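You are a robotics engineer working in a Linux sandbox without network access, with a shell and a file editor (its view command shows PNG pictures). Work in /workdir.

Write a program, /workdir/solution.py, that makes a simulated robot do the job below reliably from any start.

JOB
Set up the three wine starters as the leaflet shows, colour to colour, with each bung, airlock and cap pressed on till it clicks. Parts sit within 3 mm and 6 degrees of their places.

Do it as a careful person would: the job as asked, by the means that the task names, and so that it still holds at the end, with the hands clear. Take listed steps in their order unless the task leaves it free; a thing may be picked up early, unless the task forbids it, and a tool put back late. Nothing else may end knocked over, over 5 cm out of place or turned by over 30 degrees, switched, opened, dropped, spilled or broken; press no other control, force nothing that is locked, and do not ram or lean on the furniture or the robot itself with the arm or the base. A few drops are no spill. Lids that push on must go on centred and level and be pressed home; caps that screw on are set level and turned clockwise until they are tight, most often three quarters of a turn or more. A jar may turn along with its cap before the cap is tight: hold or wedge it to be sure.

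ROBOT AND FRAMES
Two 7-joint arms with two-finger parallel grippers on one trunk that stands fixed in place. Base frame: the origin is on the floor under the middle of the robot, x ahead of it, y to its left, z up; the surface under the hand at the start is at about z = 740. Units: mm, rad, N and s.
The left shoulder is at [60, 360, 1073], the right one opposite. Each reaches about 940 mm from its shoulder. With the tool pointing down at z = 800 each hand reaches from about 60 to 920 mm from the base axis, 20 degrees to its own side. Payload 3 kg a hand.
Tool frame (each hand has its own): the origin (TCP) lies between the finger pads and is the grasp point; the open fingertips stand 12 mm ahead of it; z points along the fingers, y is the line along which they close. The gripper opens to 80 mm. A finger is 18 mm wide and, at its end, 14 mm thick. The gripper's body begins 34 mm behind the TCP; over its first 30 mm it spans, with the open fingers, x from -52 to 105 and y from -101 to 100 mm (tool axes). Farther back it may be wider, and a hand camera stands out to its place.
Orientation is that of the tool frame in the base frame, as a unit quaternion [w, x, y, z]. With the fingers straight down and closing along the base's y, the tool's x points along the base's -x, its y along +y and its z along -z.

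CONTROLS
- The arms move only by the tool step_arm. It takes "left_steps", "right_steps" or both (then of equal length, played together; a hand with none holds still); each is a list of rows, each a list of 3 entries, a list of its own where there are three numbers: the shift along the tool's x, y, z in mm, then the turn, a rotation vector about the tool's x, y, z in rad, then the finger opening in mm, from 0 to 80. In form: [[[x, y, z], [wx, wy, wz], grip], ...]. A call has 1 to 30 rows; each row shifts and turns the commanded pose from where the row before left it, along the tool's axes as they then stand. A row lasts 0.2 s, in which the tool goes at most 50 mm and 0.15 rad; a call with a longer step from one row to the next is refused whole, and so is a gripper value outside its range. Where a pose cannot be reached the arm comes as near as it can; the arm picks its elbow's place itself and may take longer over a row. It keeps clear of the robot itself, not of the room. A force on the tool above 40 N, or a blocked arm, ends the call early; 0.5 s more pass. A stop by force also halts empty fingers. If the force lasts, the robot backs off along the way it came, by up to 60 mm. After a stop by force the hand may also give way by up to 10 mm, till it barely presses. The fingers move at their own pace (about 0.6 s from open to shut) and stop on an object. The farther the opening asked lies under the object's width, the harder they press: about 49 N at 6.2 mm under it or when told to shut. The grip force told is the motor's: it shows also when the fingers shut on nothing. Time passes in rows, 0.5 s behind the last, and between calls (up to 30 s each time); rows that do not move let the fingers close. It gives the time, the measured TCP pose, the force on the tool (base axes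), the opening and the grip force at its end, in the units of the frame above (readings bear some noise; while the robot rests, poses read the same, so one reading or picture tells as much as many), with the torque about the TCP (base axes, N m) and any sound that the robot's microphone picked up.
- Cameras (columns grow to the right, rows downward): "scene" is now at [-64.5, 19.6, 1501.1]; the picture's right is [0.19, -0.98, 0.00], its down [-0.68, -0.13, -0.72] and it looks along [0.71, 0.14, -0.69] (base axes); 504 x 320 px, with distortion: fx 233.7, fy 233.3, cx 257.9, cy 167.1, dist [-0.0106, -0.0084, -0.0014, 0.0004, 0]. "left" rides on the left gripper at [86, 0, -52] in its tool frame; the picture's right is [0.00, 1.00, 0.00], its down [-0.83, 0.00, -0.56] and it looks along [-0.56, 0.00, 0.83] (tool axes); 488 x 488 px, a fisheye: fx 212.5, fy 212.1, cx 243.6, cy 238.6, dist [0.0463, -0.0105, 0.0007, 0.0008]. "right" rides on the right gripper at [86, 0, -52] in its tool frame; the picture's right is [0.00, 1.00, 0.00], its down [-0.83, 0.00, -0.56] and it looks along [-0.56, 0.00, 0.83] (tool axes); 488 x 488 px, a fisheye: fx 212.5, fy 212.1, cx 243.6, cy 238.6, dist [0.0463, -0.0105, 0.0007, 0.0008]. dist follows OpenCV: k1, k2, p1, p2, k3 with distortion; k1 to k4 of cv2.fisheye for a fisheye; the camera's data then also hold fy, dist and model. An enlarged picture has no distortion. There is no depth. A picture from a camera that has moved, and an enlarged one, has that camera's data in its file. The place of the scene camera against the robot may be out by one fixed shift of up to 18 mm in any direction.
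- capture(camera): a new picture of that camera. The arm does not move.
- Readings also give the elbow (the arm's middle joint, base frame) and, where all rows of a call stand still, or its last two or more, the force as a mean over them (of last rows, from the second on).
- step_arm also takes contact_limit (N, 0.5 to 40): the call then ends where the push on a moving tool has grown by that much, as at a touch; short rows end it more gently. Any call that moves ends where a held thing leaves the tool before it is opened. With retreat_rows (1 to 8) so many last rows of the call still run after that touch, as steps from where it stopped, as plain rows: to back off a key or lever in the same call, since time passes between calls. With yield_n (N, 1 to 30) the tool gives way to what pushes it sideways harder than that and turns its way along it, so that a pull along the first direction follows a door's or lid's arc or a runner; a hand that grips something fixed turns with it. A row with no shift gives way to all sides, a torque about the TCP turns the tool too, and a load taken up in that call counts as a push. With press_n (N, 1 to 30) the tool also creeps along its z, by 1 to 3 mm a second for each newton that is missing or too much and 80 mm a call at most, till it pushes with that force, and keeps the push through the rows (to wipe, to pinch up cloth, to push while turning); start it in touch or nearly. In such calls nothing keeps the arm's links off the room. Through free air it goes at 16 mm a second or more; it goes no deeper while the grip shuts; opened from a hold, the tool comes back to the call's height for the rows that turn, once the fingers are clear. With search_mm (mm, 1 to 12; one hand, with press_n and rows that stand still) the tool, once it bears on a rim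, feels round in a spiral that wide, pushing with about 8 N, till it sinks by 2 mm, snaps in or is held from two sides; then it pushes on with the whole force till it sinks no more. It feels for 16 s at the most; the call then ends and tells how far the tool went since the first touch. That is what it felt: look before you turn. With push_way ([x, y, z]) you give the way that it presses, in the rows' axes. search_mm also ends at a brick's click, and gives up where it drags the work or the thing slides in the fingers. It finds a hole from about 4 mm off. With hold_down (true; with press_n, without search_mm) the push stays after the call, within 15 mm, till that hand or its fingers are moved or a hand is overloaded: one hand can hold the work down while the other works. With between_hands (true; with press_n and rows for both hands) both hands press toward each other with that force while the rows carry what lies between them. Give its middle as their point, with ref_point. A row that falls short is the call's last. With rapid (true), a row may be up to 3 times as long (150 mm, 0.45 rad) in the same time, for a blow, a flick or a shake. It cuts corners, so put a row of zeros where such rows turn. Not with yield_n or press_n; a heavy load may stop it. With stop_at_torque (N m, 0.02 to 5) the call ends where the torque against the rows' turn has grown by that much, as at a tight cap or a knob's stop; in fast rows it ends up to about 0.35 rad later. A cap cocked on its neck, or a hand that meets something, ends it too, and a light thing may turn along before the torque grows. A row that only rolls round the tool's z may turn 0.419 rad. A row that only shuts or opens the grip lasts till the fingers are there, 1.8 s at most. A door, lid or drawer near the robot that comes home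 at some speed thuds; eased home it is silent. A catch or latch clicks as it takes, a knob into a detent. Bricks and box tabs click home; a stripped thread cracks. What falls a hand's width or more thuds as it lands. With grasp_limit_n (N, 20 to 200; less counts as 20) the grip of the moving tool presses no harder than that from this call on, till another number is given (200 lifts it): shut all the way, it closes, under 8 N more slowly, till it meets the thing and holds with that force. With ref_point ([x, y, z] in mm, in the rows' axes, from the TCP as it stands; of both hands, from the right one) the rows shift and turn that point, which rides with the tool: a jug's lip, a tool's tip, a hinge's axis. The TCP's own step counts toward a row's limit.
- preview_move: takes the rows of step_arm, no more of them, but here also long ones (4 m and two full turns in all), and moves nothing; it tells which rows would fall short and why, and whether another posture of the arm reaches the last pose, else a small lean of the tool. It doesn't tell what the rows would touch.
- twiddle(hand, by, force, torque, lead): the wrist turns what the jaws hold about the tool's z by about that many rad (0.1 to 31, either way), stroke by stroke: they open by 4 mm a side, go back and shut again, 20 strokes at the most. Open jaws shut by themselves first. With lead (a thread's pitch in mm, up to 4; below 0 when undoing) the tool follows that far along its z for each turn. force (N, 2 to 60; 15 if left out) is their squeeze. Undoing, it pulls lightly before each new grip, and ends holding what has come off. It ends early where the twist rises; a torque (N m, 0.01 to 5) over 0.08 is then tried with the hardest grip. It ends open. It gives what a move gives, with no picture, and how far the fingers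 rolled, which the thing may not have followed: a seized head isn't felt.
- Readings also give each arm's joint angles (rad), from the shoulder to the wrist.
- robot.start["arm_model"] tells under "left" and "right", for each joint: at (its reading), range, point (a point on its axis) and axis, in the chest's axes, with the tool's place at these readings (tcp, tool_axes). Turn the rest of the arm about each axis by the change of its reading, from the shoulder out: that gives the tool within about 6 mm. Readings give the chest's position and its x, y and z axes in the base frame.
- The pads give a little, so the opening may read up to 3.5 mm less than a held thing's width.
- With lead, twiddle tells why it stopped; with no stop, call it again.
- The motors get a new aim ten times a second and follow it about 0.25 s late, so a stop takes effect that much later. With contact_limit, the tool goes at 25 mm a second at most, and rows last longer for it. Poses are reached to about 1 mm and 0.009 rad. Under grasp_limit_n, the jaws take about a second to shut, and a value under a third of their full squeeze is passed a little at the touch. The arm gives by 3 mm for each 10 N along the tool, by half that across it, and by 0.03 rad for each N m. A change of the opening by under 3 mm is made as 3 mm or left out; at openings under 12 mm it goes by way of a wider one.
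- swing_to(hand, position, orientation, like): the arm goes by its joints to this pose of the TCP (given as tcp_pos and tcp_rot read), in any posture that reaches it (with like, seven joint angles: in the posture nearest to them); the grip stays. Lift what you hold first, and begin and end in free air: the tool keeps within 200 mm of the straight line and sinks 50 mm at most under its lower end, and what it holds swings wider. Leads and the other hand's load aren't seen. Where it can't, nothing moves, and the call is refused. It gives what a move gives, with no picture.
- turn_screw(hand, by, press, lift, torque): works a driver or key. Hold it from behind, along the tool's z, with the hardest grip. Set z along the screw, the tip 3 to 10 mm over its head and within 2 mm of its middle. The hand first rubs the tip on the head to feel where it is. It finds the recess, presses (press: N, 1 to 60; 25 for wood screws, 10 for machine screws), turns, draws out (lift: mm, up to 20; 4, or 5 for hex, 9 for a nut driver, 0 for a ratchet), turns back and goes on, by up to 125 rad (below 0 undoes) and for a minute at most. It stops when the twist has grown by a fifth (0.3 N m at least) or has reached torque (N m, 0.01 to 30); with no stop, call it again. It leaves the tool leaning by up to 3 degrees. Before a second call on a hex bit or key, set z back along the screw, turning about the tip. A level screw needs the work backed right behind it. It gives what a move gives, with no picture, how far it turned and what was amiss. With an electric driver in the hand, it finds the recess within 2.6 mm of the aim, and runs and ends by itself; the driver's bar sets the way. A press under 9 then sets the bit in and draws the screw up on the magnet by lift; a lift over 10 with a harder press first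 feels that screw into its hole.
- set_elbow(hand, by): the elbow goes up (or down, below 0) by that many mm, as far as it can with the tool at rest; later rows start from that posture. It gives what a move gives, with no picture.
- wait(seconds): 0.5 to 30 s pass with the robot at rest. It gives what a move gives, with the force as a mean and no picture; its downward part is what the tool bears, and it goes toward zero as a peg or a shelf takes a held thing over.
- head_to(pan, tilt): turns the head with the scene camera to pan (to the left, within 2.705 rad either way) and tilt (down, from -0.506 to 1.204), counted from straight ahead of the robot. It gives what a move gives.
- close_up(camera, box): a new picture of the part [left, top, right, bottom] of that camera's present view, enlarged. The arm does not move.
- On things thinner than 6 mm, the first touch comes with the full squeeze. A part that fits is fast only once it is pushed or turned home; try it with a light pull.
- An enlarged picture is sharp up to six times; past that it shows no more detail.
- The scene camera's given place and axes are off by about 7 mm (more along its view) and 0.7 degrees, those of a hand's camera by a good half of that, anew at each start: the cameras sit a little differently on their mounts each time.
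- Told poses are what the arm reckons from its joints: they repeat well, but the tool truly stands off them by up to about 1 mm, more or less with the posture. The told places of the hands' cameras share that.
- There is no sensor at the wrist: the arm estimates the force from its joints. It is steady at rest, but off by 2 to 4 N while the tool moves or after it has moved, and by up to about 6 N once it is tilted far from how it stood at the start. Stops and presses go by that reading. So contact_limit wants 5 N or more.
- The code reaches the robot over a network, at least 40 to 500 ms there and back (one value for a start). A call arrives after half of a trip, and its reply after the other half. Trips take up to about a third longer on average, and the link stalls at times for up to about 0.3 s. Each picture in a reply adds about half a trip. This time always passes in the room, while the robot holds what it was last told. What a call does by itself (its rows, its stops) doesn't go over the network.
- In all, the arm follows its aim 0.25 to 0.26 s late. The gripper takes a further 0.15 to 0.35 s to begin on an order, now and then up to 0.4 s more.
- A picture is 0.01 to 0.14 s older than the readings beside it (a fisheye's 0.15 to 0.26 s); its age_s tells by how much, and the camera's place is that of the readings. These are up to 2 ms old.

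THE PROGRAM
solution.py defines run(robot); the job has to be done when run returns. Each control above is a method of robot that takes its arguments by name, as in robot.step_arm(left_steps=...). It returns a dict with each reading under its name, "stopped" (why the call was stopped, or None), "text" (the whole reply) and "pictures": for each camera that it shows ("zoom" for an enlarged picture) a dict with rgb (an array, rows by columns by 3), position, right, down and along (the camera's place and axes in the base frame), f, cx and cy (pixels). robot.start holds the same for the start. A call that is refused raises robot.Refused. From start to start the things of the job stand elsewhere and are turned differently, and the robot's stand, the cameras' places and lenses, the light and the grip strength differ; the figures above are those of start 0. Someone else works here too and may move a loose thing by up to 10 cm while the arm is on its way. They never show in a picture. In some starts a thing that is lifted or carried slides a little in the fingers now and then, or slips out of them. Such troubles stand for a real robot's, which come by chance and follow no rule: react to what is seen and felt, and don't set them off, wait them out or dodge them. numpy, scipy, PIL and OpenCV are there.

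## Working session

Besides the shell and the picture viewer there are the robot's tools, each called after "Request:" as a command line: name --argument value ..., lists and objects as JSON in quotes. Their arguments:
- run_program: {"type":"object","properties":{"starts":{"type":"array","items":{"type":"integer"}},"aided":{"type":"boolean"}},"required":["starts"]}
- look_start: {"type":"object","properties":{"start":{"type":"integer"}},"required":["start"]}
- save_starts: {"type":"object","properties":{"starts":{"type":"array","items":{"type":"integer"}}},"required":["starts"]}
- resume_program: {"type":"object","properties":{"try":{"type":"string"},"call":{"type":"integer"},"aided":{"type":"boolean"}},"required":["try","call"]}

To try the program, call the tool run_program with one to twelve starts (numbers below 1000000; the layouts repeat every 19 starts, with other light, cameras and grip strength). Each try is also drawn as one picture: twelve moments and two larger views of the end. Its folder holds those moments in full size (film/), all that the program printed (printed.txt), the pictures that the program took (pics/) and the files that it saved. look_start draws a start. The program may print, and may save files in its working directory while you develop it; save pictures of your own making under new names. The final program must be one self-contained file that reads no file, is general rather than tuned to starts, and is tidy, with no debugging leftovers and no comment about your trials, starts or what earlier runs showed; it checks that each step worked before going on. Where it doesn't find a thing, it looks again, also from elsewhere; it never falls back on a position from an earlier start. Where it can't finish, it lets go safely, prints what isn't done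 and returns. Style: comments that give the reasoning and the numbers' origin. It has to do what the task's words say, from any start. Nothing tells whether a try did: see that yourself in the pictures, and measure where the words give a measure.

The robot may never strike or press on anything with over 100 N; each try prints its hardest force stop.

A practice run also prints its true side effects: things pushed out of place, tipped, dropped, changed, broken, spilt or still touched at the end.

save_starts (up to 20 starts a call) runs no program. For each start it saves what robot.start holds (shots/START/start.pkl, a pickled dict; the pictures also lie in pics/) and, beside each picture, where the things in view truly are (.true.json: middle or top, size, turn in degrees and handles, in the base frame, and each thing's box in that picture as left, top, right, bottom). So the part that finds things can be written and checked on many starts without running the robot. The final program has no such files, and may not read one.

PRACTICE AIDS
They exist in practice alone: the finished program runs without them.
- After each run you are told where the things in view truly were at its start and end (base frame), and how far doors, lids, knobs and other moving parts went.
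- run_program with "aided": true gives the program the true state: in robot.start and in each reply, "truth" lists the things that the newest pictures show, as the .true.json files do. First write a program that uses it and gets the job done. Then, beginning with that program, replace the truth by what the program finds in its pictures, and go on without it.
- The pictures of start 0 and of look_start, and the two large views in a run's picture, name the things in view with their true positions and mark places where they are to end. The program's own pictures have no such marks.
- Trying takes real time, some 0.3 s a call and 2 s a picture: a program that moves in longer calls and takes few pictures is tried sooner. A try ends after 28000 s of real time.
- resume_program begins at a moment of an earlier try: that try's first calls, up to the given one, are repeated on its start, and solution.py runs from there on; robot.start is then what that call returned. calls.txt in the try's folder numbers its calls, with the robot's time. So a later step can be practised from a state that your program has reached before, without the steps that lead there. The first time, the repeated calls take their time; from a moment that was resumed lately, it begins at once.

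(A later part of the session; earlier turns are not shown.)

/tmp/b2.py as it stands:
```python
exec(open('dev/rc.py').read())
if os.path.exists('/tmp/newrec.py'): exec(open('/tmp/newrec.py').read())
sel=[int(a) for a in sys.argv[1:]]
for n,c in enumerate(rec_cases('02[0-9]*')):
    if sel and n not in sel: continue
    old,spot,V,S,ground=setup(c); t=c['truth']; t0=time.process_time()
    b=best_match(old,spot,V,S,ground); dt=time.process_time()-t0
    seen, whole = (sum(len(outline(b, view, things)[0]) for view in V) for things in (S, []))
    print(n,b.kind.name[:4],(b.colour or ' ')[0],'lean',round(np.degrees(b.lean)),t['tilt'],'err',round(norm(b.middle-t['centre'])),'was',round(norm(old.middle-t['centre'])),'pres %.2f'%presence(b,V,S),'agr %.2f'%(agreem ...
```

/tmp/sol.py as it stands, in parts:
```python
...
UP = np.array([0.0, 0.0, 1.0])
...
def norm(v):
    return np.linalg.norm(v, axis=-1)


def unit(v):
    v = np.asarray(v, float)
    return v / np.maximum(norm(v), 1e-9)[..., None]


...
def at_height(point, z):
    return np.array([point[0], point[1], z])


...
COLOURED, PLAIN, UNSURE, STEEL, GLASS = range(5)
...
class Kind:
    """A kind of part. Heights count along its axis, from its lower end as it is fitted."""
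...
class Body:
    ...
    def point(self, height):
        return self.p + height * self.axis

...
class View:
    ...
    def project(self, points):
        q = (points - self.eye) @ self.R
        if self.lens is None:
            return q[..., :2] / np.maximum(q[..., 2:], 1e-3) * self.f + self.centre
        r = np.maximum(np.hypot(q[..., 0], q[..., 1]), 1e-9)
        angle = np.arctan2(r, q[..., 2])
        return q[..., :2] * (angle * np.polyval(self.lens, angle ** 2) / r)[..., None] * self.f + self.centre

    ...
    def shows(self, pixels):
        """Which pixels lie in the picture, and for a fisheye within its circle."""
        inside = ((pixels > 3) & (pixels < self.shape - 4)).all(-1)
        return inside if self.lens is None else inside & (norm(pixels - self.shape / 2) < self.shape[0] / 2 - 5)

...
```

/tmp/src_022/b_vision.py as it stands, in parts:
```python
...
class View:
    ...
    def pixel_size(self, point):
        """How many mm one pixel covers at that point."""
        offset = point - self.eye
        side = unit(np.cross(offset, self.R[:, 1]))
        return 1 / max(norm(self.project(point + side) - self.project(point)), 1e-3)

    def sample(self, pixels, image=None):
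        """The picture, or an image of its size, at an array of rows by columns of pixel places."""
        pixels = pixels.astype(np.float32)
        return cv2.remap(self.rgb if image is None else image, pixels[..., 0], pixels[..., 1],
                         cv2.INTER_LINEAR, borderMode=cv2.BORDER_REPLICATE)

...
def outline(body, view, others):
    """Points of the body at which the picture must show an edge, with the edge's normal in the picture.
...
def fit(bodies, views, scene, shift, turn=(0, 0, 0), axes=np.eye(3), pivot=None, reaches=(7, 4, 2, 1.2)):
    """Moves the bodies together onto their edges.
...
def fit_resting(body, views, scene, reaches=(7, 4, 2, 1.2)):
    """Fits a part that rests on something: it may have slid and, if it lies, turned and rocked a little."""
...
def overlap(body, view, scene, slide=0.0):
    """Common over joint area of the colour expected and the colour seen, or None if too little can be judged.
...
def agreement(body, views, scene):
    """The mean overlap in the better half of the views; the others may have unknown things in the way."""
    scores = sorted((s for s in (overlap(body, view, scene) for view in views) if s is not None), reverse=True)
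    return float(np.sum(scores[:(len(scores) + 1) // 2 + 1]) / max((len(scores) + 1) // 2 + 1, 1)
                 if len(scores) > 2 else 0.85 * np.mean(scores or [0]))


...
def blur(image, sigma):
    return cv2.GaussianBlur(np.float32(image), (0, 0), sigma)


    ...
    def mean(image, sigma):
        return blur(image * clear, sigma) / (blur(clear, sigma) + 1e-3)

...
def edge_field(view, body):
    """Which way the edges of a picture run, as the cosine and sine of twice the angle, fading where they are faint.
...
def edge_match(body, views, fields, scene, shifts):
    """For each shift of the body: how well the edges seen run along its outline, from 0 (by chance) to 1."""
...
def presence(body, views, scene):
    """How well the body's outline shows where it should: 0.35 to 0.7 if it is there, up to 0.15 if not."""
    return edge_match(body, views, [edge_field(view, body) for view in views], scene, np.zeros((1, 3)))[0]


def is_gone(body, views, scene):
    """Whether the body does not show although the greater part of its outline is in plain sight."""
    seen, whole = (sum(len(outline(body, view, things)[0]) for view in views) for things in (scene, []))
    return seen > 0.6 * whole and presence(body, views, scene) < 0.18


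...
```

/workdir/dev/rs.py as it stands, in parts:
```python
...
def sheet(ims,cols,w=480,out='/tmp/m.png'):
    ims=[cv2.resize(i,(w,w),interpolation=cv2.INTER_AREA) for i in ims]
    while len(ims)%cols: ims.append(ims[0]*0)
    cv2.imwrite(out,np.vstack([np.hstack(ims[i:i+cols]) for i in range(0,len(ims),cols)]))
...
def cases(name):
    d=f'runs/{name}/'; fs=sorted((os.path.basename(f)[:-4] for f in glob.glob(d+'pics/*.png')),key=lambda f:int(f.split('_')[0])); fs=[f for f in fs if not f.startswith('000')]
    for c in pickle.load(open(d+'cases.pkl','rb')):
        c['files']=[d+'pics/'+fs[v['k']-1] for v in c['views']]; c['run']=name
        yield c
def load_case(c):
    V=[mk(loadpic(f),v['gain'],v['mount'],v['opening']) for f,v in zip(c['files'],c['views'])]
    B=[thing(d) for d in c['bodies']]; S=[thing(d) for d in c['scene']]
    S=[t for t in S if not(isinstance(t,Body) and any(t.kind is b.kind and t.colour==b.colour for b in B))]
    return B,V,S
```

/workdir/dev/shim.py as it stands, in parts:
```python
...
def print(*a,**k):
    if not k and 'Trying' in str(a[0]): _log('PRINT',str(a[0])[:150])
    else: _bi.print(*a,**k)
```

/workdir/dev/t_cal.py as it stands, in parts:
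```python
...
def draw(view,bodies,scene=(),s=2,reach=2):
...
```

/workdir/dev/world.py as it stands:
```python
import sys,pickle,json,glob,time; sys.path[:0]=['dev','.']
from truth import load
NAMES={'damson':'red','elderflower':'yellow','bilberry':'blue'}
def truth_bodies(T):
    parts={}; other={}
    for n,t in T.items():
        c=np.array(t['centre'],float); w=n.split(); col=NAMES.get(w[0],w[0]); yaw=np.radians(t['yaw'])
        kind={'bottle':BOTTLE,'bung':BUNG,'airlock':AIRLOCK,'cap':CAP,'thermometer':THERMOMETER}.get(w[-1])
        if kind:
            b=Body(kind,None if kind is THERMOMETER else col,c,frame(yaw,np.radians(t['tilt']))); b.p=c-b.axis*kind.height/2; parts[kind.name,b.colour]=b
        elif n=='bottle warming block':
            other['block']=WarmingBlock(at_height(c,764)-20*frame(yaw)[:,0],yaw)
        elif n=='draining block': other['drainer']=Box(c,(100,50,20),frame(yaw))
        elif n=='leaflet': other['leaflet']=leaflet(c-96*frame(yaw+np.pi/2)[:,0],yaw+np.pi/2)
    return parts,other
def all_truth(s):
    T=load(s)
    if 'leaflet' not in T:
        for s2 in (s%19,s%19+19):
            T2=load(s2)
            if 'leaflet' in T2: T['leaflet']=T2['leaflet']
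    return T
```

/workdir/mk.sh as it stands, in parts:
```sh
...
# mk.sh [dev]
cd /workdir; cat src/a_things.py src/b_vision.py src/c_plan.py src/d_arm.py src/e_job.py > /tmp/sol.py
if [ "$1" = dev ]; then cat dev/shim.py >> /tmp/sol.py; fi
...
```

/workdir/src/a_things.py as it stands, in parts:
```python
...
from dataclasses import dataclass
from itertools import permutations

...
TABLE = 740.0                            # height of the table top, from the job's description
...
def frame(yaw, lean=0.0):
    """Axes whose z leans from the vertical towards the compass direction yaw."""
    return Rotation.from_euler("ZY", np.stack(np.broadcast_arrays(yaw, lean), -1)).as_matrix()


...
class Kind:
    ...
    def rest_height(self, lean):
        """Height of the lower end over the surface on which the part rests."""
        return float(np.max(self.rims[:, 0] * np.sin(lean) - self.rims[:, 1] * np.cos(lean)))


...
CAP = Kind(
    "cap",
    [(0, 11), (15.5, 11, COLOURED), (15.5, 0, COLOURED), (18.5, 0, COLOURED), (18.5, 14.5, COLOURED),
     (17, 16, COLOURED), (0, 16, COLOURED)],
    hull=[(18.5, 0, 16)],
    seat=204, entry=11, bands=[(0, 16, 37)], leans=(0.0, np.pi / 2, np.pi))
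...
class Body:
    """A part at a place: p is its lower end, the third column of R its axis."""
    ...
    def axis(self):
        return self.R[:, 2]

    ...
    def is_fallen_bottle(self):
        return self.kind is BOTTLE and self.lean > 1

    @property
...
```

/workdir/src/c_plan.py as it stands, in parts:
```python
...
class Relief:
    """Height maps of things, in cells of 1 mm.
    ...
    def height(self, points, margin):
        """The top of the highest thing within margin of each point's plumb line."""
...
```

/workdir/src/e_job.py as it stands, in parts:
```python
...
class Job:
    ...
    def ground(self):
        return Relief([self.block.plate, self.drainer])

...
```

```bash
cd /workdir && cat > dev/rc.py <<'E'
__name__='x'
exec(open('dev/rs.py').read())
def rec_cases(pattern='02[2-9]*'):
    for d in sorted(glob.glob('runs/'+pattern)):
        name=d[5:]
        if not os.path.exists(d+'/cases.pkl') or name[:3] in('023','024'): continue
        for c in cases(name):
            if c['what']=='is' and c['by'][0]=='recognise': yield c
def setup(c):
    B,V,S=load_case(c); boxes=[t for t in S if isinstance(t,Box)]; ground=Relief(boxes[:2])
    if 'spot' in c: return B[0],c['spot'],V,S,ground
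    best=(1e9,None)
    tcps=[v.hand[0].middle+68*v.hand[0].R[:,2] for v in V]
    for sh in ([60,360,0],[60,-360,0]):
        cands=[[p-back*unit(at_height(np.array(sh)-p,0)) for back in(0,60,130)] for p in tcps]
        for a in cands[0]:
            for b in cands[-1]:
                s=at_height((a+b)/2,ground.height((a+b)/2,1))
                e=norm((a-b)[:2])*0.05+sum(norm(v.project(s+25*UP)-v.shape/2)/v.shape[0] for v in V)
                if e<best[0]: best=(e,s)
    return B[0],best[1],V,S,ground
E
(python3 /tmp/b2.py 2 3 5 20 24 28 31 34 35 37 38 42 44 45 > /tmp/o1.txt &  python3 /tmp/b2.py 55 63 68 73 74 75 83 91 97 102 18 19 > /tmp/o2.txt; wait); cat /tmp/o1.txt /tmp/o2.txt
```

```text
2 bott y lean 90 90 err 212 was 41 pres 0.08 agr -0.00 vis 0.99 off 174 trueoff 226 t 2
3 bott y lean 90 90 err 40 was 3 pres 0.20 agr 0.20 vis 1.00 off 108 trueoff 153 t 2
5 bott b lean 90 91 err 36 was 2 pres 0.43 agr 0.51 vis 1.00 off 136 trueoff 154 t 2
20 cap r lean 0 0 err 2 was 60 pres 0.81 agr 0.82 vis 1.00 off 89 trueoff 87 t 2
24 bott b lean 0 52 err 305 was 31 pres 0.14 agr 0.00 vis 0.96 off 120 trueoff 206 t 2
28 bott b lean 91 52 err 49 was 3 pres 0.15 agr 0.22 vis 0.90 off 92 trueoff 114 t 2
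31 cap y lean 0 0 err 2 was 70 pres 0.80 agr 0.81 vis 1.00 off 101 trueoff 102 t 2
34 ther   lean 180 180 err 0 was 21 pres 0.54 agr 0.00 vis 1.00 off 61 trueoff 61 t 2
35 ther   lean 180 180 err 336 was 299 pres 0.34 agr 0.00 vis 0.16 off 59 trueoff 281 t 3
37 bott b lean 90 90 err 212 was 80 pres 0.18 agr 0.05 vis 0.90 off 81 trueoff 254 t 4
38 bott b lean 0 90 err 210 was 4 pres 0.27 agr 0.04 vis 0.95 off 52 trueoff 155 t 4
42 cap y lean 0 0 err 210 was 201 pres 0.04 agr 0.00 vis 1.00 off 76 trueoff 171 t 2
44 cap y lean 0 180 err 0 was 18 pres 0.74 agr 0.79 vis 1.00 off 56 trueoff 55 t 2
45 cap y lean 0 180 err 0 was 0 pres 0.74 agr 0.79 vis 1.00 off 8 trueoff 8 t 2
18 bung b lean 0 0 err 2 was 2 pres 0.80 agr 0.83 vis 0.97 off 1 trueoff 1 t 6
19 airl y lean 0 0 err 1 was 1 pres 0.63 agr 0.60 vis 0.82 off 4 trueoff 5 t 3
55 bott y lean 0 90 err 210 was 62 pres 0.20 agr 0.04 vis 1.00 off 76 trueoff 228 t 2
63 bott r lean 90 90 err 1 was 22 pres 0.43 agr 0.69 vis 1.00 off 57 trueoff 42 t 2
68 bott y lean 90 87 err 302 was 28 pres 0.03 agr 0.00 vis 1.00 off 62 trueoff 258 t 2
73 bott y lean 90 90 err 1 was 49 pres 0.54 agr 0.63 vis 0.95 off 99 trueoff 92 t 2
74 bott y lean 91 90 err 1 was 35 pres 0.44 agr 0.59 vis 1.00 off 111 trueoff 104 t 2
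75 bott y lean 90 90 err 55 was 33 pres 0.14 agr 0.09 vis 0.98 off 128 trueoff 147 t 4
83 cap b lean 180 180 err 1 was 1 pres 0.75 agr 0.80 vis 1.00 off 10 trueoff 10 t 2
91 bott y lean 90 91 err 216 was 40 pres 0.09 agr 0.00 vis 1.00 off 12 trueoff 233 t 2
97 bott b lean 90 91 err 488 was 106 pres 0.10 agr 0.00 vis 0.96 off 196 trueoff 319 t 2
102 ther   lean 180 180 err 4 was 31 pres 0.43 agr 0.00 vis 1.00 off 72 trueoff 74 t 2
```

```bash
cd /workdir && python3 - <<'E'
s=open('dev/rc.py').read()
s=s.replace("for v in V)\n","for v in V)*0.3+max(0,np.abs((B[0].point(B[0].kind.bulk)-s)[:2]).max()-B[0].size-22)\n")
open('dev/rc.py','w').write(s)
E
(python3 /tmp/b2.py 2 3 5 20 24 28 31 34 35 37 38 42 44 45 > /tmp/o1.txt &  python3 /tmp/b2.py 55 63 68 73 74 75 83 91 97 102 18 19 > /tmp/o2.txt; wait); cat /tmp/o1.txt /tmp/o2.txt
```

```text
2 bott y lean 90 90 err 5 was 41 pres 0.50 agr 0.47 vis 1.00 off 80 trueoff 102 t 2
3 bott y lean 89 90 err 3 was 3 pres 0.53 agr 0.58 vis 1.00 off 74 trueoff 93 t 2
5 bott b lean 91 91 err 2 was 2 pres 0.52 agr 0.66 vis 1.00 off 83 trueoff 100 t 2
20 cap r lean 0 0 err 2 was 60 pres 0.81 agr 0.82 vis 1.00 off 89 trueoff 87 t 2
24 bott b lean 90 52 err 51 was 31 pres 0.11 agr 0.16 vis 0.94 off 51 trueoff 76 t 2
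28 bott b lean 0 52 err 24 was 3 pres 0.32 agr 0.27 vis 0.18 off 94 trueoff 79 t 2
31 cap y lean 0 0 err 2 was 70 pres 0.80 agr 0.81 vis 1.00 off 101 trueoff 102 t 2
34 ther   lean 180 180 err 0 was 21 pres 0.54 agr 0.00 vis 1.00 off 61 trueoff 61 t 2
35 ther   lean 180 180 err 336 was 299 pres 0.34 agr 0.00 vis 0.16 off 59 trueoff 281 t 3
37 bott b lean 90 90 err 251 was 80 pres 0.08 agr 0.00 vis 1.00 off 210 trueoff 149 t 2
38 bott b lean 90 90 err 3 was 4 pres 0.38 agr 0.50 vis 1.00 off 78 trueoff 95 t 4
42 cap y lean 0 0 err 210 was 201 pres 0.04 agr 0.00 vis 1.00 off 76 trueoff 171 t 2
44 cap y lean 0 180 err 0 was 18 pres 0.74 agr 0.79 vis 1.00 off 56 trueoff 55 t 2
45 cap y lean 0 180 err 0 was 0 pres 0.74 agr 0.79 vis 1.00 off 8 trueoff 8 t 2
18 bung b lean 0 0 err 2 was 2 pres 0.80 agr 0.83 vis 0.97 off 1 trueoff 1 t 6
19 airl y lean 0 0 err 1 was 1 pres 0.63 agr 0.60 vis 0.82 off 4 trueoff 5 t 3
55 bott y lean 89 90 err 2 was 62 pres 0.50 agr 0.52 vis 1.00 off 85 trueoff 102 t 2
63 bott r lean 90 90 err 1 was 22 pres 0.43 agr 0.69 vis 1.00 off 57 trueoff 42 t 2
68 bott y lean 89 87 err 1 was 28 pres 0.52 agr 0.51 vis 1.00 off 113 trueoff 130 t 2
73 bott y lean 90 90 err 1 was 49 pres 0.54 agr 0.63 vis 0.95 off 99 trueoff 92 t 2
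74 bott y lean 91 90 err 1 was 35 pres 0.45 agr 0.59 vis 1.00 off 54 trueoff 52 t 2
75 bott y lean 90 90 err 2 was 33 pres 0.50 agr 0.51 vis 1.00 off 99 trueoff 88 t 2
83 cap b lean 180 180 err 1 was 1 pres 0.75 agr 0.80 vis 1.00 off 10 trueoff 10 t 2
91 bott y lean 91 91 err 4 was 40 pres 0.50 agr 0.54 vis 1.00 off 85 trueoff 105 t 2
97 bott b lean 90 91 err 3 was 106 pres 0.27 agr 0.38 vis 1.00 off 201 trueoff 210 t 2
102 ther   lean 180 180 err 4 was 31 pres 0.43 agr 0.00 vis 1.00 off 72 trueoff 74 t 2
```

```bash
cd /workdir && rm /tmp/newrec.py && python3 - <<'E'
s=open('src/b_vision.py').read()
i=s.index('def is_gone(')
s=s[:i]+'''def in_sight(body, views, scene):
    """The share of the body's outline that nothing hides."""
    seen, whole = (sum(len(outline(body, view, things)[0]) for view in views) for things in (scene, []))
    return seen / max(whole, 1)


def is_gone(body, views, scene):
    """Whether the body does not show although the greater part of its outline is in plain sight."""
    return in_sight(body, views, scene) > 0.6 and presence(body, views, scene) < 0.18


def certainty(body, views, scene):
    """Over 0.25 for a body that is there. A short piece of outline fits many things, and so does colour alone."""
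    edges = presence(body, views, scene) * np.sqrt(in_sight(body, views, scene))
    return edges if body.colour is None else min(edges, agreement(body, views, scene) - 0.1)


def is_hollow_up(cap, views):
    """Whether a cap lies on its top. Its outline is the same either way, but its hollow is darker than its rim."""
    a = np.linspace(0, 2 * np.pi, 36)
    circle, top = np.c_[np.cos(a), np.sin(a), 0 * a], cap.middle + CAP.height / 2 * UP
    shades = np.array([np.median(view.sample(view.project(top + np.multiply.outer((12.5, 17), circle))).max(-1), 1)
                       for view in views])
    return np.mean(shades[:, 0] / shades[:, 1]) < 0.87


def shifts_within(reach):
    steps = np.arange(-reach, reach + 1, 2.0)
    return np.array([(x, y, 0) for x in steps for y in steps])


def guesses(part, spot, leans, views, scene, ground):
    """The eight poses with those leans that fit best near a spot. Colour, or else edges, tell where each would lie."""
    kind, reach, found = part.kind, part.size + 24, []
    far, near = shifts_within(reach), shifts_within(6)
    fields = [blur(edge_field(view, Body(kind, part.colour, spot)), 1.0 / view.pixel_size(spot)) for view in views]
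    for level in np.unique(ground.height(spot + far, 1)):
        poses = [(lean, level + kind.rest_height(lean)) for lean in leans]
        if kind.found_at and level > TABLE + kind.found_at:      # in a hole of the draining block
            poses.append((0.0, TABLE + kind.found_at))
        for lean, z in poses:
            for yaw, view in product(np.radians(np.arange(0, 360, 10)) if np.sin(lean) > 0.1 else [0.0],
                                     views if part.colour else views[:1]):
                body = Body(kind, part.colour, at_height(spot, z), frame(yaw, lean))
                body.p[:2] -= kind.bulk * body.axis[:2]
                if part.colour and not (overlap(body, view, scene, reach) and overlap(body, view, scene, 8)):
                    continue
                for moves in [near] if part.colour else [far, near]:
                    borne = ground.height(body.point(kind.bulk) + moves, 1) == level
                    scores = edge_match(body, views, fields, scene, moves) * borne
                    body.p += moves[scores.argmax()]
                if borne.any():
                    found.append((scores.max() + (agreement(body, views, scene) if part.colour else 0), body))
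    return [body for _, body in sorted(found, key=lambda pair: -pair[0])[:8]]


def recognise(part, spot, views, scene, ground):
    """The part near a spot, as it waits, resting on the table or a block, or propped against something; or None."""
    bodies = guesses(part, spot, part.kind.leans, views, scene, ground)
    for body in bodies:
        fit_resting(body, views, scene, reaches=(3, 2, 1.2, 1.2))
    scores = [certainty(body, views, scene) for body in bodies]
    if part.colour and bodies and max(scores) < 0.25 and overlap_at_all(bodies[0], views, scene):
        bodies = guesses(part, spot, np.arange(0.3, 2.0, 0.3), views, scene, ground)
        for body in bodies:
            fit([body], views, scene, (5, 5, 5), (0.15, 0.15, 0), body.R)
            body.R = frame(body.yaw, body.lean)
        scores = [certainty(body, views, scene) for body in bodies]
    if max(scores, default=0) < 0.25:
        return None
    body = bodies[np.argmax(scores)]
    if body.kind is CAP and np.sin(body.lean) < 0.1:
        middle, body.R = body.middle, frame(0.0, np.pi * is_hollow_up(body, views))
        body.p = body.p + middle - body.middle
    return body
'''
s=s.replace("overlap_at_all(bodies[0], views, scene)","agreement(bodies[0], views, scene) > 0.1")
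open('src/b_vision.py','w').write(s)
s=open('src/a_things.py').read()
s=s.replace("from itertools import permutations","from itertools import permutations, product").replace("self.lean > 1\n","self.lean > 0.2\n")
open('src/a_things.py','w').write(s)
E
cat > dev/b2.py <<'E'
exec(open('dev/rc.py').read())
sel=[int(a) for a in sys.argv[2:]]; par=sys.argv[1]
for n,c in enumerate(rec_cases('02[0-9]*')):
    if (sel and n not in sel) or (par!='-' and n%2!=int(par)): continue
    old,spot,V,S,ground=setup(c); t=c['truth']; t0=time.process_time()
    b=recognise(old,spot,V,S,ground); dt=time.process_time()-t0
    if b is None: print(n,old.kind.name[:4],'NONE trueoff',round(norm((t['centre']-spot)[:2])),'t',round(dt),flush=True); continue
    e=norm(b.middle-t['centre']); bad=e>5 or abs(np.degrees(b.lean)-t['tilt'])>6
    print(n,b.kind.name[:4],*(['BAD lean',round(np.degrees(b.lean)),t['tilt'],'err',round(e)] if bad else []),'%.2f'%certainty(b,V,S),*(['t',round(dt)] if dt>8 else []),flush=True)
E
(python3 dev/b2.py 0 > /tmp/o1.txt &  python3 dev/b2.py 1 > /tmp/o2.txt; wait); cat /tmp/o1.txt /tmp/o2.txt | sort -n | awk '{printf "%s | ", $0} END{print ""}'
```

```text
0 ther 0.46 | 1 bott 0.42 | 2 bott 0.37 | 3 bott 0.48 | 4 bott 0.43 | 5 bott 0.52 | 6 bott 0.44 | 7 bott 0.45 | 8 bott 0.44 | 9 bott 0.45 | 10 bott 0.44 | 11 bott 0.45 | 12 bott 0.45 | 13 bott 0.44 | 14 bung 0.72 | 15 ther 0.46 | 16 bott 0.41 | 17 bott 0.51 | 18 bung 0.73 | 19 airl 0.50 | 20 cap 0.72 | 21 cap 0.70 | 22 ther 0.51 | 23 ther 0.39 | 24 bott NONE trueoff 76 t 1 | 25 bott 0.48 t 9 | 26 bott 0.50 t 8 | 27 bott 0.49 | 28 bott 0.51 | 29 bott 0.52 | 30 bung 0.72 | 31 cap 0.71 | 32 cap 0.70 | 33 ther 0.51 | 34 ther 0.54 | 35 ther BAD lean 94 180 err 310 0.27 | 36 ther 0.38 | 37 bott NONE trueoff 149 t 2 | 38 bott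 0.38 | 39 bott 0.38 | 40 bott 0.36 | 41 bung 0.73 | 42 cap NONE trueoff 171 t 0 | 43 cap 0.70 | 44 cap BAD lean 0 180 err 0 0.69 | 45 cap 0.68 | 46 cap 0.67 | 47 cap 0.68 | 48 cap 0.70 | 49 cap 0.68 | 50 cap 0.68 | 51 cap 0.68 | 52 cap 0.70 | 53 ther 0.56 | 54 ther BAD lean 66 92 err 13 0.32 | 55 bott 0.42 | 56 airl 0.44 | 57 ther 0.48 | 58 ther 0.46 | 59 ther 0.51 | 60 bott 0.35 | 61 bott 0.44 | 62 ther 0.53 | 63 bott 0.43 | 64 bott 0.47 | 65 ther 0.55 | 66 ther 0.48 | 67 ther 0.52 | 68 bott 0.41 | 69 bott 0.46 | 70 bott 0.49 | 71 ther 0.42 | 72 ther 0.36 | 73 bott 0.53 | 74 bott 0.45 | 75 bott 0.42 | 76 bott 0.34 | 77 bung 0.72 | 78 airl 0.42 | 79 ther 0.55 | 80 ther BAD lean 67 92 err 10 0.38 | 81 bung 0.72 | 82 bung 0.72 | 83 cap 0.70 | 84 ther 0.45 | 85 ther 0.52 | 86 cap 0.68 | 87 ther 0.56 | 88 ther 0.39 | 89 bott 0.45 | 90 bott 0.47 | 91 bott 0.44 | 92 bott 0.51 | 93 ther 0.55 | 94 ther 0.61 | 95 ther 0.59 | 96 ther 0.37 | 97 bott 0.27 | 98 bott 0.38 | 99 bott 0.35 | 100 bott 0.34 | 101 cap 0.70 | 102 ther 0.51 | 103 ther 0.49 | 104 ther 0.37 | 
```

```bash
cd /workdir && cat > /tmp/b3.py <<'E'
exec(open('dev/rc.py').read())
ims=[]
for n,c in enumerate(rec_cases('02[0-9]*')):
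    if n not in (35,44,54,80): continue
    old,spot,V,S,ground=setup(c); t=c['truth']
    B=guesses(old,spot,old.kind.leans,V,S,ground)
    out=[]
    for b in B:
        fit_resting(b,V,S,reaches=(3,2,1.2,1.2)); out.append((round(np.degrees(b.lean)),round(np.degrees(b.yaw)),round(norm(b.middle-t['centre'])),round(presence(b,V,S),2),round(in_sight(b,V,S),2)))
    print(n,'old',round(np.degrees(old.lean)),round(np.degrees(old.yaw)),round(presence(old,V,S),2),round(in_sight(old,V,S),2),'spot off',(spot-t['centre']).round(),[tuple(map(float,o)) for o in out])
    b=recognise(old,spot,V,S,ground)
    for v in V: ims.append(draw(v,[b],S,1,2))
sheet(ims,4,400)
E
grep -n "def draw" -A14 dev/*.py | head -30; python3 /tmp/b3.py
```

```text
dev/t_cal.py:9:def draw(view,bodies,scene=(),s=2,reach=2):
dev/t_cal.py-10-    im=cv2.resize(np.clip(view.rgb[:,:,::-1],0,255).astype(np.uint8),None,fx=s,fy=s,interpolation=cv2.INTER_CUBIC)
dev/t_cal.py-11-    for b in bodies:
dev/t_cal.py-12-        P,N=outline(b,view,[t for t in (*bodies,*scene) if t is not b])
dev/t_cal.py-13-        if not len(P): continue
dev/t_cal.py-14-        q,ok=find_edges(view,P,N,b.colour,reach)
dev/t_cal.py-15-        for i,u in enumerate(view.project(P)):
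dev/t_cal.py-16-            cv2.circle(im,(int((u[0]+.5)*s*4-2),int((u[1]+.5)*s*4-2)),4,(0,255,0) if ok[i] else (255,0,255),-1,shift=2)
dev/t_cal.py-17-    return im
dev/t_cal.py-18-if __name__=='__main__':
dev/t_cal.py-19-    d='runs/006_start0/pics/'
dev/t_cal.py-20-    g=white_balance(mk(loadpic(d+'000_left'))); print(g)
dev/t_cal.py-21-    t=time.time(); blk=find_block([mk(loadpic(d+'000_left'),g),mk(loadpic(d+'000_right'),white_balance(mk(loadpic(d+'000_right'))))]); print(blk.p,np.degrees(blk.yaw),time.time()-t)
dev/t_cal.py-22-    for name,fs in (('zoom',['%03d_zoom'%i for i in (14,17,21,24)]),('zoom3',['%03d_zoom'%i for i in (14,17,21)]),('zoom6',['%03d_zoom'%i for i in (14,17,21,24,28,29)]),('fish',['%03d_left'%i for i in (13,16,20,23)]),('fish3',['%03d_left'%i for i in (0,13,16,20)])):
dev/t_cal.py-23-        b=WarmingBlock(blk.p,blk.yaw); V=[mk(loadpic(d+f),g) for f in fs]; t=time.time()
--
dev/vis0.py:84:def draw(view,P,ok=None,im=None,s=2):
dev/vis0.py-85-    if im is None: im=cv2.resize(np.clip(view.rgb[:,:,::-1],0,255).astype(np.uint8),None,fx=s,fy=s,interpolation=cv2.INTER_CUBIC)
dev/vis0.py-86-    for i,q in enumerate(view.project(P)):
dev/vis0.py-87-        cv2.circle(im,(int((q[0]+.5)*s*4),int((q[1]+.5)*s*4)),4,(0,255,0) if ok is None or ok[i] else (255,0,255),-1,shift=2)
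dev/vis0.py-88-    return im
35 old 66 147 0.31 0.15 spot off [  7. 281.   0.] [(180.0, 0.0, 336.0, 0.34, 0.16), (66.0, -148.0, 354.0, 0.32, 0.53), (66.0, 135.0, 326.0, 0.24, 0.16), (66.0, 174.0, 305.0, 0.28, 0.08), (95.0, 150.0, 328.0, 0.18, 0.11), (94.0, 179.0, 310.0, 0.3, 0.79), (95.0, -99.0, 288.0, 0.27, 0.19), (66.0, -161.0, 351.0, 0.31, 0.52)]
44 old 91 7 0.19 1.0 spot off [-55.   1.  -8.] [(0.0, 0.0, 0.0, 0.74, 1.0), (180.0, 0.0, 1.0, 0.74, 1.0), (0.0, 0.0, 0.0, 0.74, 1.0), (180.0, 0.0, 1.0, 0.74, 1.0), (91.0, -152.0, 15.0, 0.34, 1.0), (89.0, 29.0, 15.0, 0.34, 1.0), (91.0, -145.0, 15.0, 0.34, 1.0), (89.0, 39.0, 15.0, 0.34, 1.0)]
54 old 96 113 0.31 1.0 spot off [-10.   8. -18.] [(65.0, 160.0, 16.0, 0.3, 1.0), (66.0, 166.0, 19.0, 0.31, 1.0), (66.0, -158.0, 25.0, 0.27, 1.0), (96.0, 113.0, 4.0, 0.31, 1.0), (66.0, -170.0, 23.0, 0.28, 1.0), (66.0, 152.0, 13.0, 0.32, 1.0), (65.0, -150.0, 23.0, 0.3, 1.0), (96.0, 118.0, 4.0, 0.29, 1.0)]
80 old 94 -159 0.36 1.0 spot off [-20.  -8. -18.] [(67.0, 175.0, 10.0, 0.38, 1.0), (95.0, -159.0, 2.0, 0.34, 1.0), (68.0, -180.0, 8.0, 0.31, 1.0), (66.0, 150.0, 16.0, 0.28, 1.0), (95.0, -153.0, 4.0, 0.37, 1.0), (65.0, 159.0, 13.0, 0.3, 1.0), (66.0, -89.0, 96.0, 0.27, 0.57), (94.0, -170.0, 2.0, 0.3, 1.0)]
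```

View /tmp/m.png

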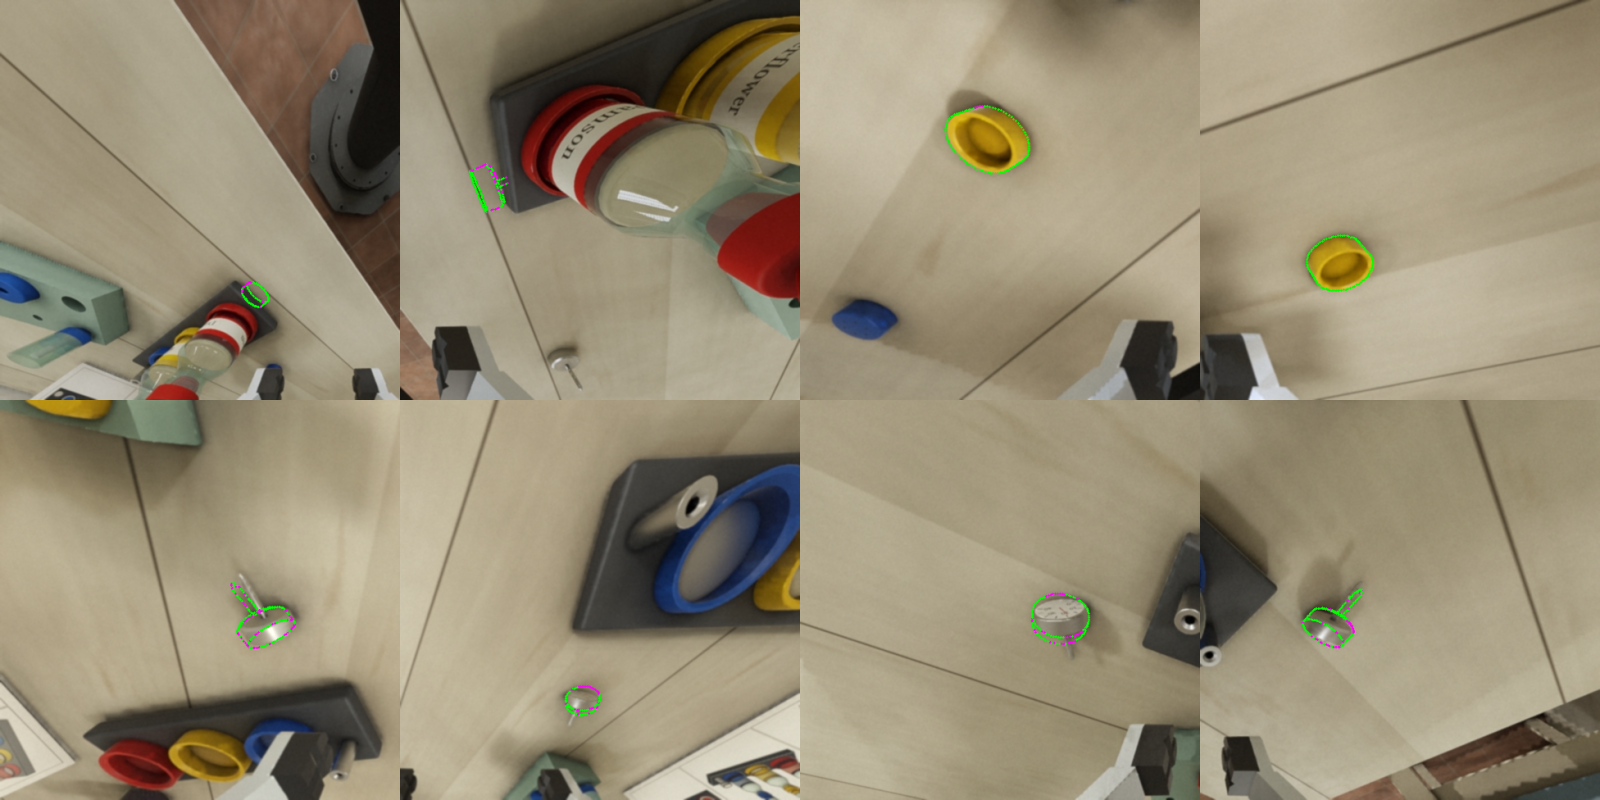

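```bash
cd /workdir && cat > /tmp/b3.py <<'E'
exec(open('dev/rc.py').read())
ims=[]
for n,c in enumerate(rec_cases('02[0-9]*')):
    if n not in (54,80,72,96): continue
    old,spot,V,S,ground=setup(c); t=c['truth']
    print(n,(old.middle-t['centre']).round(1),t,[round(presence(old,[v],S),2) for v in V],[round(v.pixel_size(old.middle),2) for v in V])
    for v in V:
        im=draw(v,[old],S,3,2); q=(v.project(old.middle)*3).astype(int); h=int(3*38/v.pixel_size(old.middle))
        im=cv2.copyMakeBorder(im,h,h,h,h,0); ims.append(im[q[1]:q[1]+2*h,q[0]:q[0]+2*h])
sheet(ims,4,400)
E
python3 /tmp/b3.py
```

```text
54 [-1.1 -2.9  2.3] {'name': 'dial thermometer', 'centre': [544.0, -150.0, 758.0], 'size': [36.0, 36.0, 48.0], 'yaw': 30.0, 'tilt': 92, 'foot_top_z': [733.0, 783.0], 'n': 36} [np.float64(0.36), np.float64(0.15)] [np.float64(0.48), np.float64(0.96)]
72 [-0.1  0.5  1.2] {'name': 'dial thermometer', 'centre': [573.0, -95.0, 758.0], 'size': [36.0, 36.0, 48.0], 'yaw': 45.0, 'tilt': 92, 'foot_top_z': [732.0, 784.0], 'n': 34} [np.float64(0.34), np.float64(0.46)] [np.float64(0.47), np.float64(0.58)]
80 [-0.6  0.6  1.7] {'name': 'dial thermometer', 'centre': [609.0, -317.0, 758.0], 'size': [36.0, 36.0, 48.0], 'yaw': -69.0, 'tilt': 92, 'foot_top_z': [732.0, 784.0], 'n': 105} [np.float64(0.28), np.float64(0.33)] [np.float64(0.55), np.float64(0.54)]
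96 [-1.   0.5  1.8] {'name': 'dial thermometer', 'centre': [729.0, -303.0, 758.0], 'size': [36.0, 36.0, 48.0], 'yaw': -32.0, 'tilt': 92, 'foot_top_z': [733.0, 783.0], 'n': 36} [np.float64(0.37), np.float64(0.25)] [np.float64(0.51), np.float64(0.6)]
```

View /tmp/m.png

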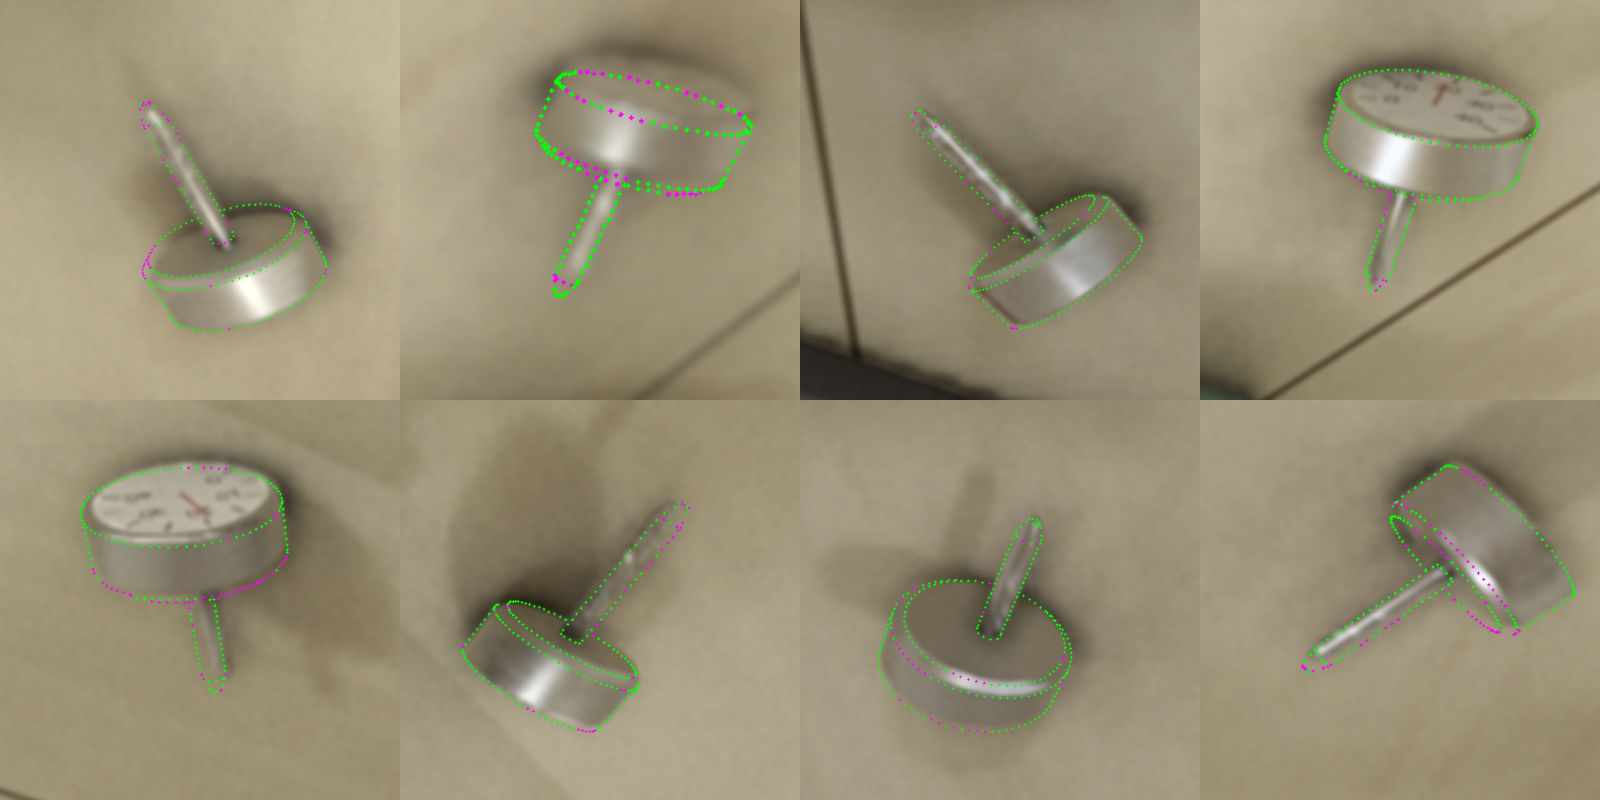

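```bash
cd /workdir && cat > /tmp/b4.py <<'E'
exec(open('dev/rc.py').read())
C=[]
for n,c in enumerate(rec_cases('02[0-9]*')):
    if c['bodies'][0][0]=='thermometer' and n not in(35,34,102): C.append((n,c['truth'],setup(c)))
def mkkind(rs=2.4,h0=34,ch=2,R=18,H=48):
    k=Kind("thermometer",[(0, 0), (1, 0, STEEL), (rs, 4, STEEL), (rs, h0, STEEL), (R-ch, h0, STEEL), (R, h0+ch, STEEL),(R, H, STEEL), (0, H, STEEL)],hull=[(2.5, 0, 34), (18, 34, 48)]); return k
def score(k,l92=1.6,l65=1.135,free=False):
    out={92:[],65:[],180:[]}; dz=[]
    for n,t,(old,spot,V,S,g) in C:
        lean={92:l92,65:l65,180:np.pi}[t['tilt']]
        b=Body(k,None,(0,0,0),frame(old.yaw,lean)); b.p=old.point(41)-41*b.axis; b.p[2]=740+k.rest_height(lean)
        if free:
            z=b.point(41)[2]; fit([b],V,S,(3,3,3),(0.1,0.1,0),b.R,b.point(41),reaches=(3,2,1.2,1.2)); dz.append((t['tilt'],b.point(41)[2]-z,np.degrees(b.lean)))
        else: fit_resting(b,V,S,reaches=(3,2,1.2,1.2))
        out[t['tilt']].append(presence(b,V,S))
    if free:
        dz=np.array(dz)
        for tt in out: print(tt,dz[dz[:,0]==tt][:,1:].mean(0),dz[dz[:,0]==tt][:,1:].std(0))
    return ' '.join(f'{tt}: {np.mean(v):.3f}/{np.min(v):.2f}' for tt,v in out.items())
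print('old',score(mkkind(),1.66,1.15)); print('new',score(mkkind())); print('1.57',score(mkkind(),1.57)); print('free',score(mkkind(),free=True))
for kw in (dict(rs=2.0),dict(rs=1.6),dict(h0=35),dict(h0=33),dict(ch=1),dict(ch=3),dict(R=17.5),dict(R=18.5),dict(H=47),dict(H=49)): print(kw,score(mkkind(**kw)),flush=True)
E
python3 /tmp/b4.py
```

```text
old 92: 0.418/0.30 65: 0.525/0.44 180: 0.495/0.49
new 92: 0.427/0.26 65: 0.523/0.45 180: 0.495/0.49
1.57 92: 0.427/0.26 65: 0.523/0.45 180: 0.495/0.49
92 [-0.92 92.53] [0.77 0.99]
65 [-0.5  65.99] [0.74 1.26]
180 [ -0.57 179.35] [0. 0.]
free 92: 0.445/0.27 65: 0.531/0.46 180: 0.486/0.49
{'rs': 2.0} 92: 0.436/0.30 65: 0.524/0.45 180: 0.479/0.48
{'rs': 1.6} 92: 0.422/0.34 65: 0.528/0.45 180: 0.469/0.47
{'h0': 35} 92: 0.429/0.32 65: 0.512/0.41 180: 0.455/0.46
{'h0': 33} 92: 0.417/0.22 65: 0.506/0.43 180: 0.492/0.49
{'ch': 1} 92: 0.404/0.27 65: 0.510/0.44 180: 0.482/0.48
{'ch': 3} 92: 0.433/0.26 65: 0.507/0.40 180: 0.491/0.49
{'R': 17.5} 92: 0.440/0.26 65: 0.542/0.46 180: 0.480/0.48
{'R': 18.5} 92: 0.384/0.25 65: 0.472/0.36 180: 0.455/0.45
{'H': 47} 92: 0.416/0.25 65: 0.519/0.41 180: 0.456/0.46
{'H': 49} 92: 0.416/0.26 65: 0.513/0.44 180: 0.491/0.49
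```

```bash
cd /workdir && cat > /tmp/b5.py <<'E'
exec(open('dev/rc.py').read())
res={0:[],180:[]}
a = np.linspace(0, 2 * np.pi, 36); circle=np.c_[np.cos(a), np.sin(a), 0 * a]
for d in sorted(glob.glob('runs/025*')):
  for c in cases(d[5:]):
    if c['what']=='is' and c['bodies'][0][0]=='cap' and c['truth'] and c['truth']['centre'][2]<750 and c['truth']['tilt'] in(0,180):
        B,V,S=load_case(c); b=B[0]
        if norm(b.middle-c['truth']['centre'])>3: continue
        for v in V:
            top=b.middle+8*UP
            if not v.shows(v.project(top)): continue
            sh=v.sample(v.project(top+np.multiply.outer((9,12.5,14,17),circle))).max(-1); rim=np.median(sh[3])
            res[c['truth']['tilt']].append([np.median(sh[1])/rim]+[np.quantile(x,0.25)/rim for x in sh[:3]]+[np.quantile(sh[:3],0.25)/rim, np.quantile(sh[:3],0.2)/np.quantile(sh,0.6)])
for k,v in res.items(): print(k,len(v),'\n',np.quantile(v,[0,.05,.5,.95,1],axis=0))
E
python3 /tmp/b5.py
```

```text
0 68 
 [[0.74 0.54 0.68 0.67 0.64 0.63]
 [0.78 0.62 0.7  0.69 0.66 0.68]
 [1.   0.84 0.95 0.95 0.93 0.91]
 [1.11 1.02 1.07 1.06 1.05 0.98]
 [1.2  1.1  1.08 1.08 1.08 0.99]]
180 32 
 [[0.6  0.43 0.45 0.51 0.46 0.5 ]
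 [0.68 0.49 0.55 0.59 0.55 0.56]
 [0.76 0.61 0.65 0.69 0.64 0.75]
 [0.87 0.67 0.78 0.84 0.76 0.8 ]
 [0.88 0.7  0.81 0.87 0.78 0.8 ]]
```

```bash
cd /workdir && cat > /tmp/b5.py <<'E'
exec(open('dev/rc.py').read())
res={0:[],180:[]}; ims={0:[],180:[]}
a = np.linspace(0, 2 * np.pi, 36); circle=np.c_[np.cos(a), np.sin(a), 0 * a]
for d in sorted(glob.glob('runs/025*')):
  for c in cases(d[5:]):
    if c['what']=='is' and c['bodies'][0][0]=='cap' and c['truth'] and c['truth']['centre'][2]<750 and c['truth']['tilt'] in(0,180):
        B,V,S=load_case(c); b=B[0]
        if norm(b.middle-c['truth']['centre'])>3 or (c['by'][0]!='recognise' and norm(V[0].eye-b.middle)<125): continue
        for v in V:
            top=b.middle+8*UP
            if not v.shows(v.project(top)): continue
            sh=v.sample(v.project(top+np.multiply.outer((9,12.5,14,16.5),circle))).max(-1); rim=np.median(sh[3])
            res[c['truth']['tilt']].append([np.median(sh[1])/rim,np.quantile(sh[1],0.25)/rim,np.mean(sh[2]/sh[3]<0.85),np.median(sh[2]/sh[3]),np.mean(np.abs(np.log(sh[2]/sh[3])))])
            im=np.clip(v.rgb[:,:,::-1],0,255).astype(np.uint8); q=v.project(b.middle).astype(int); h=int(26/v.pixel_size(b.middle))
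            im=cv2.copyMakeBorder(im,h,h,h,h,0); ims[c['truth']['tilt']].append(im[q[1]:q[1]+2*h,q[0]:q[0]+2*h])
for k,v in res.items(): print(k,len(v),'\n',np.quantile(v,[0,.05,.5,.95,1],axis=0))
o0=np.argsort(np.array(res[0])[:,3]); o1=np.argsort(-np.array(res[180])[:,3])
sheet([ims[0][i] for i in o0[:6]]+[ims[180][i] for i in o1[:6]],6,200)
E
python3 /tmp/b5.py
```

```text
0 35 
 [[0.91 0.83 0.   0.94 0.01]
 [0.95 0.9  0.   0.98 0.02]
 [1.01 0.97 0.   1.01 0.04]
 [1.07 1.02 0.03 1.04 0.09]
 [1.14 1.05 0.06 1.05 0.12]]
180 25 
 [[0.63 0.45 0.33 0.62 0.21]
 [0.65 0.53 0.33 0.75 0.22]
 [0.73 0.62 0.42 0.91 0.25]
 [0.85 0.66 0.7  0.98 0.41]
 [0.86 0.66 1.   0.98 0.52]]
```

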